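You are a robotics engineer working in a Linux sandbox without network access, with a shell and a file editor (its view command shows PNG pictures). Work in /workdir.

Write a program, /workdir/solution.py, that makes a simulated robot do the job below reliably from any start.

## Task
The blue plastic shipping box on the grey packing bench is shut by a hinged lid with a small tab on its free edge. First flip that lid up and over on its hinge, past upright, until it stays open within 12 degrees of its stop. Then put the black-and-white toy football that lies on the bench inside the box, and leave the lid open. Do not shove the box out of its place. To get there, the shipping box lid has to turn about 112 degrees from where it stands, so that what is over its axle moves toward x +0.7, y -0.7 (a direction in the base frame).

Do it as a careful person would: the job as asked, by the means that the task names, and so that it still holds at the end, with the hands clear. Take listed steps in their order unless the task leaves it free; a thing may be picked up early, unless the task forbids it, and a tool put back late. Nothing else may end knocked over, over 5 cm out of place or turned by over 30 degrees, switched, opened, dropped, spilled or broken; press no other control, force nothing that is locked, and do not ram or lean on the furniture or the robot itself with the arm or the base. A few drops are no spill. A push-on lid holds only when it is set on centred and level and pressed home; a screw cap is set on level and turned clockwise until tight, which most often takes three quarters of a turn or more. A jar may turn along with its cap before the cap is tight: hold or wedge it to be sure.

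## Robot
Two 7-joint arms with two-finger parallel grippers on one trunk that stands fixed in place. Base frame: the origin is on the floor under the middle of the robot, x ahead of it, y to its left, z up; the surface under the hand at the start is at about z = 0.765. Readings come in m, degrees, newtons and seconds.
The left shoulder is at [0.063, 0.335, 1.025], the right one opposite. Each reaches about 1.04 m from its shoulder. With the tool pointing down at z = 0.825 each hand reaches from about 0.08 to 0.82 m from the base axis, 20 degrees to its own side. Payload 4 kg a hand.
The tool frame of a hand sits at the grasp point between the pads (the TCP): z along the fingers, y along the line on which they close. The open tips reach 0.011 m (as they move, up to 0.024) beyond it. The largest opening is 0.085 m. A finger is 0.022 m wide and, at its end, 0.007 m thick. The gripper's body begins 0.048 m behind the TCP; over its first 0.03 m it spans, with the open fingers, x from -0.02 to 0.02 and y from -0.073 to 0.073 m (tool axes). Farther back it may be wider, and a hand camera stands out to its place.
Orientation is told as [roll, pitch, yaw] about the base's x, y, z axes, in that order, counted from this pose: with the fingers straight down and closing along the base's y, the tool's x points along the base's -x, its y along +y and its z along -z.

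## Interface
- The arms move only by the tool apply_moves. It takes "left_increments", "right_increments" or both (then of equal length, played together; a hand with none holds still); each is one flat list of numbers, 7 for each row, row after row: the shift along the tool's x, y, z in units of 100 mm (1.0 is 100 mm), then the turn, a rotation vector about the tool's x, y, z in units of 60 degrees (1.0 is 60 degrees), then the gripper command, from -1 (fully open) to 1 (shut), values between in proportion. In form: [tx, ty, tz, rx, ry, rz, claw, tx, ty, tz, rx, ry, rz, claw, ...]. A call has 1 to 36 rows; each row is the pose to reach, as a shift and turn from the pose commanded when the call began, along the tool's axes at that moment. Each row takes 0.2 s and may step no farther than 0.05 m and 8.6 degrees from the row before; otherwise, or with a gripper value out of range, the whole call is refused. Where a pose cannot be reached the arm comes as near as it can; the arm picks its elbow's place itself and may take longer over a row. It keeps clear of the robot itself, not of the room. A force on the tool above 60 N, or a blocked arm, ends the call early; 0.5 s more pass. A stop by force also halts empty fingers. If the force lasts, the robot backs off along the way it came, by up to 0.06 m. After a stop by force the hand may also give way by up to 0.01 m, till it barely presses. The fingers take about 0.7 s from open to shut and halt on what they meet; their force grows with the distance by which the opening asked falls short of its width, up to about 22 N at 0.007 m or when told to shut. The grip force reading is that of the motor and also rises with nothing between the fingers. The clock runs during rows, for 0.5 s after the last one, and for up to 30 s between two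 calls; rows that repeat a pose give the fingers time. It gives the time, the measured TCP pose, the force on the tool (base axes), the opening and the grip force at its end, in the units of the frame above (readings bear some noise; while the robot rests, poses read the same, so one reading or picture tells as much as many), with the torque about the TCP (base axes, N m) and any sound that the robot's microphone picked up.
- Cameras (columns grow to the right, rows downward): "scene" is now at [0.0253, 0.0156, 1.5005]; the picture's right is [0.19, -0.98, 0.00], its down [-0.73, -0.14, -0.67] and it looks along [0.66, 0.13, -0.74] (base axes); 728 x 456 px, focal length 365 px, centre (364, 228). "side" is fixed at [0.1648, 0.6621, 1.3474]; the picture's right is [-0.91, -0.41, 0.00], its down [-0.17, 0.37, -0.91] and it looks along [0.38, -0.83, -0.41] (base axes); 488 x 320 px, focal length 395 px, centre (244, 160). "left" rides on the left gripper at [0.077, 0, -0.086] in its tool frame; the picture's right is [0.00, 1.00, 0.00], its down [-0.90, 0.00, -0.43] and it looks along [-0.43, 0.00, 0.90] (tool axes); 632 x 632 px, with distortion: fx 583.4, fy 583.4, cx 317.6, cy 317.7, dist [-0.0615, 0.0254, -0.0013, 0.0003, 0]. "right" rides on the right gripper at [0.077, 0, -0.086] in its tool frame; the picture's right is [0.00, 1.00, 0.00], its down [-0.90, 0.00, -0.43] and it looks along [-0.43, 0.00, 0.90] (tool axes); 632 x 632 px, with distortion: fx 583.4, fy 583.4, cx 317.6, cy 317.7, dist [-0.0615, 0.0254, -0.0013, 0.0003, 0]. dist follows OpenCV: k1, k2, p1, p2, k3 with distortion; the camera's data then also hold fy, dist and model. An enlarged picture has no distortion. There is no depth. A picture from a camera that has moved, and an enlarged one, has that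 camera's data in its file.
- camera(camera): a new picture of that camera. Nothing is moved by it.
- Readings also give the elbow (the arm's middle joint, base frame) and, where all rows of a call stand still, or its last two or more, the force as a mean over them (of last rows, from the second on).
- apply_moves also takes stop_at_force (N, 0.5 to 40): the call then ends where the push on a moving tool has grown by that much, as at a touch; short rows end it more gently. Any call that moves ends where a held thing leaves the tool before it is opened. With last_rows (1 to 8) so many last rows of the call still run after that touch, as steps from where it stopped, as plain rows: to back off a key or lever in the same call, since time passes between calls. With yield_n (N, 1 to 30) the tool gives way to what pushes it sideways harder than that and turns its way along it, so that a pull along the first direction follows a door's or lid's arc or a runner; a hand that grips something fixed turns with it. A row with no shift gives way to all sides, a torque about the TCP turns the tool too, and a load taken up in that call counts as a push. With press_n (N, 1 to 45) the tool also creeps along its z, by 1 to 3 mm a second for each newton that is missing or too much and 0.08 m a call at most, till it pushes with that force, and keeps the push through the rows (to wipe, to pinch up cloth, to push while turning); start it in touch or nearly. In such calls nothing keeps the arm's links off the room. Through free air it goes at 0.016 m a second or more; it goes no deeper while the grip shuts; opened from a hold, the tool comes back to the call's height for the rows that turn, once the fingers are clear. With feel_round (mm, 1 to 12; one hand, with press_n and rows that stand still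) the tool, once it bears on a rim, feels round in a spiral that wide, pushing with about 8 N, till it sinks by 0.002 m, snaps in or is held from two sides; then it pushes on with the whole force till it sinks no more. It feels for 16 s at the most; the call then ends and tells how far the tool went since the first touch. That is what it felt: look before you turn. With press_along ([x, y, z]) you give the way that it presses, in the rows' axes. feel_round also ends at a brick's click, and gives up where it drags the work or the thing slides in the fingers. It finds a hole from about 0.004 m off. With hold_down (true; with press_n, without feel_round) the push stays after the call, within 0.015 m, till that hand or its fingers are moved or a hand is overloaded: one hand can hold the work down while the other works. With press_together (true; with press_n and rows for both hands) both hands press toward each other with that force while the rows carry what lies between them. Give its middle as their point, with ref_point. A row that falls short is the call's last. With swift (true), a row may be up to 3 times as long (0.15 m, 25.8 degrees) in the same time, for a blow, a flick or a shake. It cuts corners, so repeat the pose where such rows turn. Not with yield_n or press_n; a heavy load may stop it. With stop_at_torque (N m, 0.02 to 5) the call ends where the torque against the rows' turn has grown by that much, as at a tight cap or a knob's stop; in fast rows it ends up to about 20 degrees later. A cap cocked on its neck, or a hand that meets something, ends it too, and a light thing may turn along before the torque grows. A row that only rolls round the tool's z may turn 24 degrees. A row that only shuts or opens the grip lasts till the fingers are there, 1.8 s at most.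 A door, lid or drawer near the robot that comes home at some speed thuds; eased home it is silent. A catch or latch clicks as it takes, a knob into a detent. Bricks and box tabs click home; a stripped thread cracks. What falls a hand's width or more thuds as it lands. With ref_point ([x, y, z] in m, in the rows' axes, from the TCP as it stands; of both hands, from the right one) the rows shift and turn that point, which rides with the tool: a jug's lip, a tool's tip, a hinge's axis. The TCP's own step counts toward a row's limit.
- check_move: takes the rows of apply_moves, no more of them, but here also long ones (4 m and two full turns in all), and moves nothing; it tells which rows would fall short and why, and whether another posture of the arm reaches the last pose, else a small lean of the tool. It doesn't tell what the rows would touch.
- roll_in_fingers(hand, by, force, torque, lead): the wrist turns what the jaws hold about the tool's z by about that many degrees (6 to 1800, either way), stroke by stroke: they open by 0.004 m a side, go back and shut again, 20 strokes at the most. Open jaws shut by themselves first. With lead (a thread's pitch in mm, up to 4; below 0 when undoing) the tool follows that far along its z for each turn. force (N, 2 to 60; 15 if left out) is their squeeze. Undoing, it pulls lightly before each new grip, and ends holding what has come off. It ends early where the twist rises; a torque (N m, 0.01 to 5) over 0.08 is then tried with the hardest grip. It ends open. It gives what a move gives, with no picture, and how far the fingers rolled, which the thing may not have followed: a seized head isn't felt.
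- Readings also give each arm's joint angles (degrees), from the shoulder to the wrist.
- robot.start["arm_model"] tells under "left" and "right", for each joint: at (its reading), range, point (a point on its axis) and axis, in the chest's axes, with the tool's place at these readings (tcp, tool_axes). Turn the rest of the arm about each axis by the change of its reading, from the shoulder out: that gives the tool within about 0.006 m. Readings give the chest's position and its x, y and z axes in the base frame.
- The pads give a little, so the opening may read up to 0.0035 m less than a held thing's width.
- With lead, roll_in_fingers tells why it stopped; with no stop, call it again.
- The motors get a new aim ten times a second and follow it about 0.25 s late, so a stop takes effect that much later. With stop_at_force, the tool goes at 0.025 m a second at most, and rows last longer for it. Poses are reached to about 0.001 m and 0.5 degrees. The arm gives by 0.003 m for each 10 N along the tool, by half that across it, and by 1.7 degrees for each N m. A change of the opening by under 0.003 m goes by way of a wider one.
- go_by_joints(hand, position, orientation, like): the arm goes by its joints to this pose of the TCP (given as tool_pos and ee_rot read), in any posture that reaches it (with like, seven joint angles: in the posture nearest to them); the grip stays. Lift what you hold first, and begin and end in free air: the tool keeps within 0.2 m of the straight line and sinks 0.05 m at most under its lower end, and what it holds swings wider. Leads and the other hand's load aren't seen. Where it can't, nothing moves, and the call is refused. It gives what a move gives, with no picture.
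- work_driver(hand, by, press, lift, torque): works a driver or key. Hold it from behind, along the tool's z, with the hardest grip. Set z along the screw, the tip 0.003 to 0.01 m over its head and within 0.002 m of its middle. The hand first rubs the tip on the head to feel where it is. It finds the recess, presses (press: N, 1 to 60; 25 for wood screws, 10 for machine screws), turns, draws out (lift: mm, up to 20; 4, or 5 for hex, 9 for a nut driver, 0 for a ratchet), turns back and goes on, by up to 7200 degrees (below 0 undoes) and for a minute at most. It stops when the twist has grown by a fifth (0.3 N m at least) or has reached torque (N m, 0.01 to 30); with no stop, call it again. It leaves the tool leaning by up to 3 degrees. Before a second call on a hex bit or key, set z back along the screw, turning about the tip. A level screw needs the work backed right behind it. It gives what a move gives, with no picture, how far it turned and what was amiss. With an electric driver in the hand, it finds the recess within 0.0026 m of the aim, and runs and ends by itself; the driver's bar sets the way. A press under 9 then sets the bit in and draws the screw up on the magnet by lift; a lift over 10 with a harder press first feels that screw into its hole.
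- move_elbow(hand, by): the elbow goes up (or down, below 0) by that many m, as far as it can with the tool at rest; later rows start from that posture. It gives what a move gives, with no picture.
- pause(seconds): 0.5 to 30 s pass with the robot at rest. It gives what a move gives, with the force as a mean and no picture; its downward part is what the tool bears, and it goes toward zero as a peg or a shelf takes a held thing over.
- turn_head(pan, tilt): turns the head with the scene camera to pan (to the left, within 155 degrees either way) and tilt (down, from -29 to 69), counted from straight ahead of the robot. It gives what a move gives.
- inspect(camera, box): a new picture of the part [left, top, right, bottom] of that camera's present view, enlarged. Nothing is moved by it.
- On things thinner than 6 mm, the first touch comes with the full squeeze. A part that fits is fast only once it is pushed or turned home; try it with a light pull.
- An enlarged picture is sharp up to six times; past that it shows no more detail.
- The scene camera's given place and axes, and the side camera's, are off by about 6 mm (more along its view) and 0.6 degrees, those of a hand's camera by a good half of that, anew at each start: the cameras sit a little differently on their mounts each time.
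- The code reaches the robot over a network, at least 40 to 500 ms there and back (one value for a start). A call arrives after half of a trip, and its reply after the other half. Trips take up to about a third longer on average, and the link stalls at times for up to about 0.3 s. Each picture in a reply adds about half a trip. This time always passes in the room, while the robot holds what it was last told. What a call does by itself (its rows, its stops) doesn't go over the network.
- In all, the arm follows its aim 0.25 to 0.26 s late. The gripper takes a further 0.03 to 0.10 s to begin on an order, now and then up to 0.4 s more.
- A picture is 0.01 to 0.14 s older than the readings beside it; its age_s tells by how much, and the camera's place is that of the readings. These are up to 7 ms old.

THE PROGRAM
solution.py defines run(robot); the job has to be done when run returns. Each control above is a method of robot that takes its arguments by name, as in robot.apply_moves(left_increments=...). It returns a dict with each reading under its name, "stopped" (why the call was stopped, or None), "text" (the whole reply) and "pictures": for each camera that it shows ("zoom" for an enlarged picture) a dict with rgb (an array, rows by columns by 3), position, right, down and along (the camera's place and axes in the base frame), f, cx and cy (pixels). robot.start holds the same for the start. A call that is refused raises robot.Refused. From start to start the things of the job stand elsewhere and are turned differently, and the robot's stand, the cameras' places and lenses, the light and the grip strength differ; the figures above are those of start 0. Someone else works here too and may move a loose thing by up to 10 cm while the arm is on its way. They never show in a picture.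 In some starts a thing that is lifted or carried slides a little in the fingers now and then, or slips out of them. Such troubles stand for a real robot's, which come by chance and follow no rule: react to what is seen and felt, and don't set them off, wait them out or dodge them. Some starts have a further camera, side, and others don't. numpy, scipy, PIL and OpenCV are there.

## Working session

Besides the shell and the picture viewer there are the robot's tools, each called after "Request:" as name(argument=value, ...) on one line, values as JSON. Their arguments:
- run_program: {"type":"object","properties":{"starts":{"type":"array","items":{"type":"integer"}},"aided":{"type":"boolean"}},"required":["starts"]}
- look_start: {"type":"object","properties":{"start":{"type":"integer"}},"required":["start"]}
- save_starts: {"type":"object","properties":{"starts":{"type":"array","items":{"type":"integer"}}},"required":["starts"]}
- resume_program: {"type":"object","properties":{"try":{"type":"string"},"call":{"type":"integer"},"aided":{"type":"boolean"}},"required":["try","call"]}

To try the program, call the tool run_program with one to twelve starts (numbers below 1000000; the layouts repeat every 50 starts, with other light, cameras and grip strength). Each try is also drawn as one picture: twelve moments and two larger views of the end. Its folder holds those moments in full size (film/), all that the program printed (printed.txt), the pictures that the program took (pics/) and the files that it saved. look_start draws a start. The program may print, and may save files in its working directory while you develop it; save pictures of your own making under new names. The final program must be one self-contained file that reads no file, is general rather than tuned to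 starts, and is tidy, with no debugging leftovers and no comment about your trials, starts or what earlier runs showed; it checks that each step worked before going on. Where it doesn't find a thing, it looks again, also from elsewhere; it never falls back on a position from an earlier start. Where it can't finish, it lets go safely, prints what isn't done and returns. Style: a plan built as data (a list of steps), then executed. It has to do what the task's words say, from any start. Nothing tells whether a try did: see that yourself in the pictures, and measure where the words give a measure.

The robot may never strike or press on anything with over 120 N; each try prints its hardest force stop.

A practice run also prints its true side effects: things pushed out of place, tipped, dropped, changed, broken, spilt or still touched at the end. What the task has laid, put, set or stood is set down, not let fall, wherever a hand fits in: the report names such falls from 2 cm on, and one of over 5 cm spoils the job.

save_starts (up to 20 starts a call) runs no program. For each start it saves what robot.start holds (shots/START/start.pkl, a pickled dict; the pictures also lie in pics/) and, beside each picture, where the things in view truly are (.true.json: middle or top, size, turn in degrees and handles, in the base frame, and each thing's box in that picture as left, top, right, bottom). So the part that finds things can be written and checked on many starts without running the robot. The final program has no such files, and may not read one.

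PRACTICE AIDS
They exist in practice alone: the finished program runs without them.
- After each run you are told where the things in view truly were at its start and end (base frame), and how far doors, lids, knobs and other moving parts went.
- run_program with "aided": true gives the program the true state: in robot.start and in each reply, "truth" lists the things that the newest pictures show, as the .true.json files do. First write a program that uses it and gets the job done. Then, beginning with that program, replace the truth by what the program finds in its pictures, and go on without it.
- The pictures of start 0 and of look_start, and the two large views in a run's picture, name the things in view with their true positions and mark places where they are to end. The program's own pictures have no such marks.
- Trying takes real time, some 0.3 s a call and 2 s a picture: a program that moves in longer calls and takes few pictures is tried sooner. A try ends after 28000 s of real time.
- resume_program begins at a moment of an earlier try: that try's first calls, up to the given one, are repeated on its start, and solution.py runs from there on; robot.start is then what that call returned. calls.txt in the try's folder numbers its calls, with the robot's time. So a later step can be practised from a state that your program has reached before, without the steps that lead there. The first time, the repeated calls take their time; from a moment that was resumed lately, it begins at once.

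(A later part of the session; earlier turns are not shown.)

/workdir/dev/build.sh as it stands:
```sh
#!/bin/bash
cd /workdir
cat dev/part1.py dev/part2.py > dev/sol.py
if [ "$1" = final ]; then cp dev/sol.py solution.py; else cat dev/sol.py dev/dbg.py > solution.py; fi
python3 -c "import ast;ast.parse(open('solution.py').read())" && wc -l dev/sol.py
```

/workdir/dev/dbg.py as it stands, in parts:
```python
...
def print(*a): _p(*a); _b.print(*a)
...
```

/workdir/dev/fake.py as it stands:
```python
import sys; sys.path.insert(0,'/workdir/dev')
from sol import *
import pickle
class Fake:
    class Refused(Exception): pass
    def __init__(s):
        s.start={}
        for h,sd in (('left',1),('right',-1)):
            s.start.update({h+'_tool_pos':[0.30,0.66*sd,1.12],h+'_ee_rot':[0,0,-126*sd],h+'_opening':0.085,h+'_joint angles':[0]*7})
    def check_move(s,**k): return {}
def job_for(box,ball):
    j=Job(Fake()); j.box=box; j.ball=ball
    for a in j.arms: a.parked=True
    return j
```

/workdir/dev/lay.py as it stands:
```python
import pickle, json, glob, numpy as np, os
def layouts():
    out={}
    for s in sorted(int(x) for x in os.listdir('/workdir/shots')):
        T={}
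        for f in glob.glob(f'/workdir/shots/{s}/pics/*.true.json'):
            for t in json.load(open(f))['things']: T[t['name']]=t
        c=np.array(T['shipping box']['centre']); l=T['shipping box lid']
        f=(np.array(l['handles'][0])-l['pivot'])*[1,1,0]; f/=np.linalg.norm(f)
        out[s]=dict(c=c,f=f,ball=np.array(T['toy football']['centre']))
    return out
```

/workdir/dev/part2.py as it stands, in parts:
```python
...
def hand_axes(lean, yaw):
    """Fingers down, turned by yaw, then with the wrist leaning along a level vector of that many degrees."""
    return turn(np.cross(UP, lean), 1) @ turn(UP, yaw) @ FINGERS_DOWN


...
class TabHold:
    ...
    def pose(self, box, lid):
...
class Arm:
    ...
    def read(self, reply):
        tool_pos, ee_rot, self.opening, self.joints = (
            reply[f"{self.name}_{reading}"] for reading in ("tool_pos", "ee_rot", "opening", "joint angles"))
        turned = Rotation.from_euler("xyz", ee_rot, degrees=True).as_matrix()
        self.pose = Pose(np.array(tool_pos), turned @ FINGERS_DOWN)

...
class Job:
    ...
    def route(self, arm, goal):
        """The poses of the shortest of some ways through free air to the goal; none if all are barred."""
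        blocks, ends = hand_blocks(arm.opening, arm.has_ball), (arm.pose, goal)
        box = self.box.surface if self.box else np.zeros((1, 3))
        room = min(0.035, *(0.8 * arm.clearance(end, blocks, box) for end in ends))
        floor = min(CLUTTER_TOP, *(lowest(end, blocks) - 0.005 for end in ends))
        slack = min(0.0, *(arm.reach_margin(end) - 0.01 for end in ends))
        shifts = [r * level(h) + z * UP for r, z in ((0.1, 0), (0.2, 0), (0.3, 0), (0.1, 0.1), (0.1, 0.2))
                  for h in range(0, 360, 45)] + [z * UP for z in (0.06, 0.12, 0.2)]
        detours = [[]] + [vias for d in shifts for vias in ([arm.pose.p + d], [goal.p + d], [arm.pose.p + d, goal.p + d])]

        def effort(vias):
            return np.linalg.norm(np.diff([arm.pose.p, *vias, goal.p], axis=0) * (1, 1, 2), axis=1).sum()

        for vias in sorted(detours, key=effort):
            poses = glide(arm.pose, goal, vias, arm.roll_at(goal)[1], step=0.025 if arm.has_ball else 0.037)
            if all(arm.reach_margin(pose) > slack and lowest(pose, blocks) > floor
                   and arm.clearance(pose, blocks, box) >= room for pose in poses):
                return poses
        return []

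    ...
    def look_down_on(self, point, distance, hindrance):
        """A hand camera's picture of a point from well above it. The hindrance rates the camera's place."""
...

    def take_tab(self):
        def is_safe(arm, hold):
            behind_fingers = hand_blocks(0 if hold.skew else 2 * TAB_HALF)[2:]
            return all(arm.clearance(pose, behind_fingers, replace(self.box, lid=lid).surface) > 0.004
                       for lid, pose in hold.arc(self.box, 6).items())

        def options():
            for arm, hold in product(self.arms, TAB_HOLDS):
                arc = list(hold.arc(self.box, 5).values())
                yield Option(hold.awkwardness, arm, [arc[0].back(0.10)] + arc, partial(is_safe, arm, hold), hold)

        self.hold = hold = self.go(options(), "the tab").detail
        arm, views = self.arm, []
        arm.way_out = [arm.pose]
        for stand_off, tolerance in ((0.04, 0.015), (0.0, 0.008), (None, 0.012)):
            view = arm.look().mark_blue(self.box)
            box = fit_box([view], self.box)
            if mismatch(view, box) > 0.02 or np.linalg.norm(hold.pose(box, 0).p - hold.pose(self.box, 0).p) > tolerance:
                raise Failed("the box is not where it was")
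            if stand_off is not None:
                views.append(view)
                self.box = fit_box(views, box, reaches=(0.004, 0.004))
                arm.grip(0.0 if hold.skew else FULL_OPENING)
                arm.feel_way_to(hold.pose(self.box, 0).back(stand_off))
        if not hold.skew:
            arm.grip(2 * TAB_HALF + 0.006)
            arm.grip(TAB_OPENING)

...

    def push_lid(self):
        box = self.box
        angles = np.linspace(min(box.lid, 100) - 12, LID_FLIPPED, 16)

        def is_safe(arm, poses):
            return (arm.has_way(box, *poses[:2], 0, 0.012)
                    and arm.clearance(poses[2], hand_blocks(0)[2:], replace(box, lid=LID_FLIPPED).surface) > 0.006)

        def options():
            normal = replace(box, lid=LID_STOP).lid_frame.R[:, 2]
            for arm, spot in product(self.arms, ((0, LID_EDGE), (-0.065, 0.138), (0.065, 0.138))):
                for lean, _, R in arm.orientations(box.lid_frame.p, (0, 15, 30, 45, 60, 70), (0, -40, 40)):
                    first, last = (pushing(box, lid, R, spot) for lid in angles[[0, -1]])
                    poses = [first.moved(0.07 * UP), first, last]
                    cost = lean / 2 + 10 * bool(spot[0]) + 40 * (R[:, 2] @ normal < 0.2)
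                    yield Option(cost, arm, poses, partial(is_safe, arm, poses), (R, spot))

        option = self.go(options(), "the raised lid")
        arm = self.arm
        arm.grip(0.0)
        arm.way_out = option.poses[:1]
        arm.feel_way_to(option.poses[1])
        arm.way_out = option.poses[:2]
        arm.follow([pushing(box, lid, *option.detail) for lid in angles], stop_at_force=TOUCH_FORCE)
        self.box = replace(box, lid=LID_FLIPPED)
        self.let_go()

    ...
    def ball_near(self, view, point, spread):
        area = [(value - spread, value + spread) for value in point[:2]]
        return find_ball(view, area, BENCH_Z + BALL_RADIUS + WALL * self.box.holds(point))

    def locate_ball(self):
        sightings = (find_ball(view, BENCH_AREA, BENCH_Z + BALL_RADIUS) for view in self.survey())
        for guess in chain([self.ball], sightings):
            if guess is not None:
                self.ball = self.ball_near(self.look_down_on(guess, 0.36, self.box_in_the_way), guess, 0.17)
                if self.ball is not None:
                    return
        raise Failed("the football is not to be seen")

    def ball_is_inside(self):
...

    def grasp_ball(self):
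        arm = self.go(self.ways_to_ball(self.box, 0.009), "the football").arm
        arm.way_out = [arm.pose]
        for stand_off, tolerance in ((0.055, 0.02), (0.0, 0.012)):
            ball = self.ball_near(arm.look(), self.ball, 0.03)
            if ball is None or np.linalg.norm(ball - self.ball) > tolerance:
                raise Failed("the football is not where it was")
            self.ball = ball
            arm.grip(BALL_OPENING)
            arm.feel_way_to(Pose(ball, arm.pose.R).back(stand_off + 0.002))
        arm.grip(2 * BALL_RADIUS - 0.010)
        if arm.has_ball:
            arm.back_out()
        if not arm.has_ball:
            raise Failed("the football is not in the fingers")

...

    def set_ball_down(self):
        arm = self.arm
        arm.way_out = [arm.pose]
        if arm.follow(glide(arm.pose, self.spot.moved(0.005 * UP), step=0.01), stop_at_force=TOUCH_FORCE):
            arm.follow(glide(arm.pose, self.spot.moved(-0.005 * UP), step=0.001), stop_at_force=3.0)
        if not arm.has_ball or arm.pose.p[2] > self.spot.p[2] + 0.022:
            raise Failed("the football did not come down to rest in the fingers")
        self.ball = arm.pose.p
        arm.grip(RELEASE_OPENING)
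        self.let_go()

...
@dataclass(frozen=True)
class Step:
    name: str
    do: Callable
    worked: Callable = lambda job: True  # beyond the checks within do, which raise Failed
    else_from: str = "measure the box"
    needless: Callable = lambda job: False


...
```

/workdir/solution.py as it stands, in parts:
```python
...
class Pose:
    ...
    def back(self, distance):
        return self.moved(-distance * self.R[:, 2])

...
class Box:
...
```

View /workdir/m1.png

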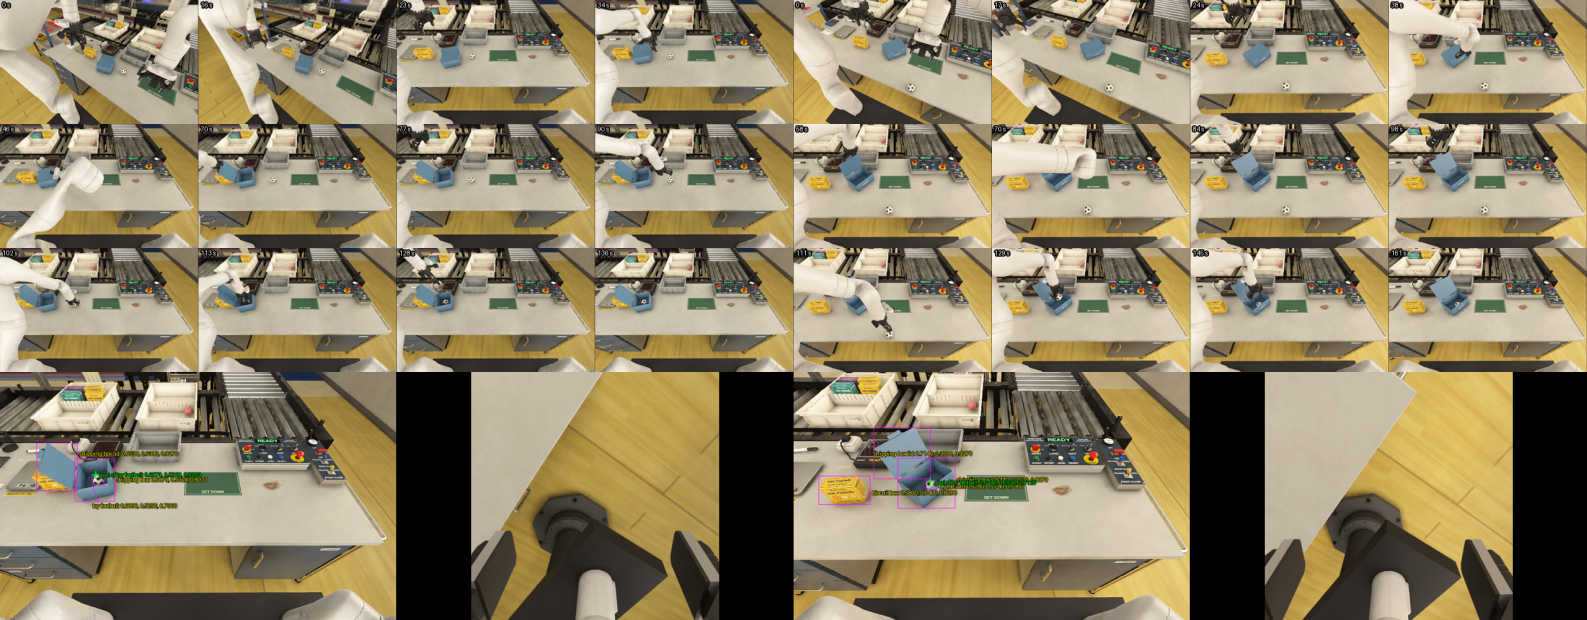

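```bash
cd /workdir/dev && python3 - <<'EOF'
s=open('part2.py').read()
s=s.replace('''        detours = [[]] + [vias for d in shifts for vias in ([arm.pose.p + d], [goal.p + d], [arm.pose.p + d, goal.p + d])]
''','''        detours = [[]] + [np.add(points, shift) for shift in shifts
                          for points in ([arm.pose.p], [goal.p], [arm.pose.p, goal.p])]
''')
s=s.replace('''                self.ball = self.ball_near(self.look_down_on(guess, 0.36, self.box_in_the_way), guess, 0.17)
                if self.ball is not None:
                    return
''','''                ball = self.ball_near(self.look_down_on(guess, 0.36, self.box_in_the_way), guess, 0.17)
                if ball is not None:
                    self.ball = ball
                    return
''')
s=s.replace('''    def locate_ball(self):
''','''    def locate_ball(self):
        """Look closely where the ball was last seen and, if it is not there, wherever the survey shows it."""
''')
s=s.replace('''    def take_tab(self):
''','''    def take_tab(self):
        """Come up to the tab in stages, looking at each, and pinch it or hook under it."""
''')
s=s.replace('''    def push_lid(self):
''','''    def push_lid(self):
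        """Push the standing lid over to its stop with shut fingers."""
''')
s=s.replace('''    def grasp_ball(self):
''','''    def grasp_ball(self):
        """Come down on the ball in stages, looking at each, grip it and lift it."""
''')
s=s.replace('''    def set_ball_down(self):
''','''    def set_ball_down(self):
        """Lower the ball until it touches, then open the fingers and draw back."""
''')
s=s.replace('''class Step:
    name: str''','''class Step:
    """A step of the plan, with its check, the step to go on from if it fails, and when to skip it."""
    name: str''')
open('part2.py','w').write(s)
EOF
./build.sh final; awk 'length>120' ../solution.py; python3 - <<'EOF'
from t8 import *
j=job_for(Box(0.55,0.3,90,112),np.array([0.7,-0.1,0.7925])); a=j.arms[0]
a.pose=Pose(np.array([0.33,0.3,0.92]),hand_axes(np.zeros(3),180)); print(len(j.route(a,Pose(np.array([0.72,0.3,0.92]),hand_axes(np.zeros(3),180)))))
EOF
md5sum ../solution.py
```

```text
1092 dev/sol.py
11
309759cf20c1c294e491d1c6c7b27e41  ../solution.py
```

Request:
run_program(starts=[40,41,42,43,44,45,46,47,48,49])

```text
start 40: the program ran to its end; ended at 187 s after 78 calls; force stops 0; side effects: none; picture: runs/026_start40/film.png
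truly, at the start (base frame, m): shipping box lid middle [0.545, 0.045, 0.853], turned to -0.0 degrees (shut 0.0, open 112.0); toy football middle [0.768, -0.214, 0.792], turned -133.0 degrees; shipping box middle [0.547, 0.043, 0.807], turned -143.0 degrees
truly, at the end (base frame, m): shipping box lid middle [0.616, -0.046, 0.927], turned to 112.0 degrees (shut 0.0, open 112.0); toy football middle [0.533, 0.069, 0.796], turned 170.0 degrees; shipping box middle [0.55, 0.043, 0.807], turned -143.0 degrees
truly, parts that move: shipping box lid turns from 0 (shut) to 112 (open) degrees: -0 at the start, -0 to 112 on the way, 112 at the end; start button slides from 0 (shut) to 5 (open) mm: -0 at the start, -0 to -0 on the way, -0 at the end; stop button slides from 0 (shut) to 5 (open) mm: -0 at the start, -0 to -0 on the way, -0 at the end; main switch turns from 0 (shut) to 90 (open) degrees: 90 at the start, 90 to 90 on the way, 90 at the end; jog button slides from 0 (shut) to 5 (open) mm: -0 at the start, -0 to -0 on the way, -0 at the end; lane selector turns from -60 (shut) to 60 (open) degrees: -60 at the start, -60 to -60 on the way, -60 at the end; reset button slides from 0 (shut) to 5 (open) mm: -0 at the start, -0 to -0 on the way, -0 at the end; direction selector turns from -45 (shut) to 45 (open) degrees: 45 at the start, 45 to 45 on the way, 45 at the end
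Done: the lid is open and the football lies in the box.

start 41: the program ran to its end; ended at 166 s after 88 calls; force stops 0; side effects: none; picture: runs/026_start41/film.png
truly, at the start (base frame, m): shipping box lid middle [0.693, 0.071, 0.853], turned to -0.0 degrees (shut 0.0, open 112.0); toy football middle [0.671, -0.163, 0.792], turned 144.0 degrees; shipping box middle [0.696, 0.072, 0.807], turned -62.0 degrees
truly, at the end (base frame, m): shipping box lid middle [0.736, 0.18, 0.927], turned to 112.0 degrees (shut 0.0, open 112.0); toy football middle [0.616, 0.11, 0.796], turned -153.0 degrees; shipping box middle [0.64, 0.124, 0.807], turned -60.0 degrees
truly, parts that move: shipping box lid turns from 0 (shut) to 112 (open) degrees: -0 at the start, -0 to 112 on the way, 112 at the end; start button slides from 0 (shut) to 5 (open) mm: -0 at the start, -0 to -0 on the way, -0 at the end; stop button slides from 0 (shut) to 5 (open) mm: -0 at the start, -0 to -0 on the way, -0 at the end; main switch turns from 0 (shut) to 90 (open) degrees: 90 at the start, 90 to 90 on the way, 90 at the end; jog button slides from 0 (shut) to 5 (open) mm: -0 at the start, -0 to -0 on the way, -0 at the end; lane selector turns from -60 (shut) to 60 (open) degrees: -60 at the start, -60 to -60 on the way, -60 at the end; reset button slides from 0 (shut) to 5 (open) mm: -0 at the start, -0 to -0 on the way, -0 at the end; direction selector turns from -45 (shut) to 45 (open) degrees: 45 at the start, 45 to 45 on the way, 45 at the end
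Could not take hold of the tab: the box is not where it was.
Done: the lid is open and the football lies in the box.

start 42: the program ran to its end; ended at 143 s after 76 calls; force stops 0; side effects: none; picture: runs/026_start42/film.png
truly, at the start (base frame, m): shipping box lid middle [0.633, 0.167, 0.853], turned to -0.0 degrees (shut 0.0, open 112.0); toy football middle [0.399, 0.017, 0.792], turned -143.0 degrees; shipping box middle [0.632, 0.164, 0.807], turned 156.0 degrees
truly, at the end (base frame, m): shipping box lid middle [0.586, 0.057, 0.927], turned to 112.0 degrees (shut 0.0, open 112.0); toy football middle [0.641, 0.185, 0.796], turned 142.0 degrees; shipping box middle [0.632, 0.158, 0.807], turned 156.0 degrees
truly, parts that move: shipping box lid turns from 0 (shut) to 112 (open) degrees: -0 at the start, -0 to 112 on the way, 112 at the end; start button slides from 0 (shut) to 5 (open) mm: -0 at the start, -0 to -0 on the way, -0 at the end
Done: the lid is open and the football lies in the box.

start 43: the program ran to its end; ended at 158 s after 76 calls; force stops 0; side effects: none; picture: runs/026_start43/film.png
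truly, at the start (base frame, m): shipping box lid middle [0.656, 0.0, 0.853], turned to -0.0 degrees (shut 0.0, open 112.0); toy football middle [0.477, -0.004, 0.792], turned 77.0 degrees; shipping box middle [0.654, 0.003, 0.807], turned 32.0 degrees
truly, at the end (base frame, m): shipping box lid middle [0.596, 0.099, 0.927], turned to 112.0 degrees (shut 0.0, open 112.0); toy football middle [0.661, -0.008, 0.796], turned 57.0 degrees; shipping box middle [0.653, 0.004, 0.807], turned 31.0 degrees
truly, parts that move: shipping box lid turns from 0 (shut) to 112 (open) degrees: -0 at the start, -0 to 112 on the way, 112 at the end; start button slides from 0 (shut) to 5 (open) mm: -0 at the start, -0 to -0 on the way, -0 at the end; stop button slides from 0 (shut) to 5 (open) mm: -0 at the start, -0 to -0 on the way, -0 at the end; main switch turns from 0 (shut) to 90 (open) degrees: 90 at the start, 90 to 90 on the way, 90 at the end; jog button slides from 0 (shut) to 5 (open) mm: -0 at the start, -0 to -0 on the way, -0 at the end; lane selector turns from -60 (shut) to 60 (open) degrees: -60 at the start, -60 to -60 on the way, -60 at the end; reset button slides from 0 (shut) to 5 (open) mm: -0 at the start, -0 to -0 on the way, -0 at the end
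Done: the lid is open and the football lies in the box.

start 44: the program ran to its end; ended at 157 s after 88 calls; force stops 0; side effects: none; picture: runs/026_start44/film.png
truly, at the start (base frame, m): shipping box lid middle [0.51, 0.354, 0.853], turned to -0.0 degrees (shut 0.0, open 112.0); toy football middle [0.79, -0.001, 0.792], turned -176.0 degrees; shipping box middle [0.51, 0.357, 0.807], turned -9.0 degrees
truly, at the end (base frame, m): shipping box lid middle [0.626, 0.449, 0.927], turned to 112.0 degrees (shut 0.0, open 112.0); toy football middle [0.599, 0.312, 0.796], turned -75.0 degrees; shipping box middle [0.604, 0.34, 0.807], turned -11.0 degrees
truly, parts that move: shipping box lid turns from 0 (shut) to 112 (open) degrees: -0 at the start, -0 to 112 on the way, 112 at the end; start button slides from 0 (shut) to 5 (open) mm: -0 at the start, -0 to -0 on the way, -0 at the end; main switch turns from 0 (shut) to 90 (open) degrees: 90 at the start, 90 to 90 on the way, 90 at the end; stop button slides from 0 (shut) to 5 (open) mm: -0 at the start, -0 to -0 on the way, -0 at the end; jog button slides from 0 (shut) to 5 (open) mm: -0 at the start, -0 to -0 on the way, -0 at the end; lane selector turns from -60 (shut) to 60 (open) degrees: -60 at the start, -60 to -60 on the way, -60 at the end; reset button slides from 0 (shut) to 5 (open) mm: -0 at the start, -0 to -0 on the way, -0 at the end
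Could not take hold of the tab: the box is not where it was.
Done: the lid is open and the football lies in the box.

start 45: the program ran to its end; ended at 154 s after 77 calls; force stops 0; side effects: none; picture: runs/026_start45/film.png
truly, at the start (base frame, m): shipping box lid middle [0.701, 0.201, 0.853], turned to -0.0 degrees (shut 0.0, open 112.0); toy football middle [0.443, -0.212, 0.792], turned -88.0 degrees; shipping box middle [0.698, 0.2, 0.807], turned 116.0 degrees
truly, at the end (base frame, m): shipping box lid middle [0.594, 0.15, 0.927], turned to 112.0 degrees (shut 0.0, open 112.0); toy football middle [0.704, 0.201, 0.796], turned -15.0 degrees; shipping box middle [0.694, 0.197, 0.807], turned 115.0 degrees
truly, parts that move: shipping box lid turns from 0 (shut) to 112 (open) degrees: -0 at the start, -0 to 112 on the way, 112 at the end
Done: the lid is open and the football lies in the box.

start 46: the program ran to its end; ended at 175 s after 94 calls; force stops 0; side effects: none; picture: runs/026_start46/film.png
truly, at the start (base frame, m): shipping box lid middle [0.596, -0.044, 0.853], turned to -0.0 degrees (shut 0.0, open 112.0); toy football middle [0.742, -0.398, 0.792], turned -10.0 degrees; shipping box middle [0.595, -0.041, 0.807], turned 11.0 degrees
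truly, at the end (base frame, m): shipping box lid middle [0.598, 0.02, 0.927], turned to 112.0 degrees (shut 0.0, open 112.0); toy football middle [0.619, -0.103, 0.796], turned -87.0 degrees; shipping box middle [0.617, -0.09, 0.807], turned 10.0 degrees
truly, parts that move: shipping box lid turns from 0 (shut) to 112 (open) degrees: -0 at the start, -0 to 112 on the way, 112 at the end; start button slides from 0 (shut) to 5 (open) mm: -0 at the start, -0 to -0 on the way, -0 at the end; stop button slides from 0 (shut) to 5 (open) mm: -0 at the start, -0 to -0 on the way, -0 at the end; main switch turns from 0 (shut) to 90 (open) degrees: 90 at the start, 90 to 90 on the way, 90 at the end; jog button slides from 0 (shut) to 5 (open) mm: -0 at the start, -0 to -0 on the way, -0 at the end; lane selector turns from -60 (shut) to 60 (open) degrees: -60 at the start, -60 to -60 on the way, -60 at the end; reset button slides from 0 (shut) to 5 (open) mm: -0 at the start, -0 to -0 on the way, -0 at the end; emergency stop knob slides from 0 (shut) to 13 (open) mm: 0 at the start, 0 to 0 on the way, 0 at the end
Could not take hold of the tab: the box is not where it was.
Done: the lid is open and the football lies in the box.

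start 47: the program ran to its end; ended at 172 s after 91 calls; force stops 0; side effects: none; picture: runs/026_start47/film.png
truly, at the start (base frame, m): shipping box lid middle [0.715, 0.186, 0.853], turned to -0.0 degrees (shut 0.0, open 112.0); toy football middle [0.589, 0.056, 0.792], turned 179.0 degrees; shipping box middle [0.715, 0.189, 0.807], turned 6.0 degrees
truly, at the end (base frame, m): shipping box lid middle [0.738, 0.377, 0.927], turned to 112.0 degrees (shut 0.0, open 112.0); toy football middle [0.756, 0.238, 0.796], turned 126.0 degrees; shipping box middle [0.753, 0.267, 0.807], turned 8.0 degrees
truly, parts that move: shipping box lid turns from 0 (shut) to 112 (open) degrees: -0 at the start, -0 to 112 on the way, 112 at the end
Could not take hold of the tab: the box is not where it was.
Done: the lid is open and the football lies in the box.

start 48: the program ran to its end; ended at 143 s after 76 calls; force stops 0; side effects: none; picture: runs/026_start48/film.png
truly, at the start (base frame, m): shipping box lid middle [0.689, 0.15, 0.853], turned to -0.0 degrees (shut 0.0, open 112.0); toy football middle [0.447, 0.103, 0.792], turned 115.0 degrees; shipping box middle [0.686, 0.15, 0.807], turned 97.0 degrees
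truly, at the end (base frame, m): shipping box lid middle [0.577, 0.137, 0.927], turned to 112.0 degrees (shut 0.0, open 112.0); toy football middle [0.698, 0.152, 0.796], turned 143.0 degrees; shipping box middle [0.687, 0.151, 0.807], turned 97.0 degrees
truly, parts that move: shipping box lid turns from 0 (shut) to 112 (open) degrees: -0 at the start, -0 to 112 on the way, 112 at the end; start button slides from 0 (shut) to 5 (open) mm: -0 at the start, -0 to -0 on the way, -0 at the end
Done: the lid is open and the football lies in the box.

start 49: the program ran to its end; ended at 156 s after 76 calls; force stops 0; side effects: none; picture: runs/026_start49/film.png
truly, at the start (base frame, m): shipping box lid middle [0.539, 0.437, 0.853], turned to -0.0 degrees (shut 0.0, open 112.0); toy football middle [0.517, -0.021, 0.792], turned -176.0 degrees; shipping box middle [0.54, 0.44, 0.807], turned -15.0 degrees
truly, at the end (base frame, m): shipping box lid middle [0.571, 0.554, 0.927], turned to 112.0 degrees (shut 0.0, open 112.0); toy football middle [0.542, 0.438, 0.796], turned 116.0 degrees; shipping box middle [0.543, 0.447, 0.807], turned -15.0 degrees
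truly, parts that move: shipping box lid turns from 0 (shut) to 112 (open) degrees: -0 at the start, -0 to 112 on the way, 112 at the end; check scale tare button slides from 0 (shut) to 2 (open) mm: -0 at the start, -0 to -0 on the way, -0 at the end; start button slides from 0 (shut) to 5 (open) mm: -0 at the start, -0 to -0 on the way, -0 at the end; stop button slides from 0 (shut) to 5 (open) mm: -0 at the start, -0 to -0 on the way, -0 at the end; main switch turns from 0 (shut) to 90 (open) degrees: 90 at the start, 90 to 90 on the way, 90 at the end; jog button slides from 0 (shut) to 5 (open) mm: -0 at the start, -0 to -0 on the way, -0 at the end
Done: the lid is open and the football lies in the box.
```

```bash
cd /workdir && md5sum solution.py && wc -l solution.py && python3 -c "import ast;ast.parse(open('solution.py').read());print('parses')" && grep -nE "open\(|pickle|imwrite|\.save\(|truth|DEBUG|debug" solution.py; ls
```

```text
309759cf20c1c294e491d1c6c7b27e41  solution.py
1092 solution.py
parses
899:    def lid_is_open(self):
dev
m1.png
pics
runs
shots
solution.py
start0
```

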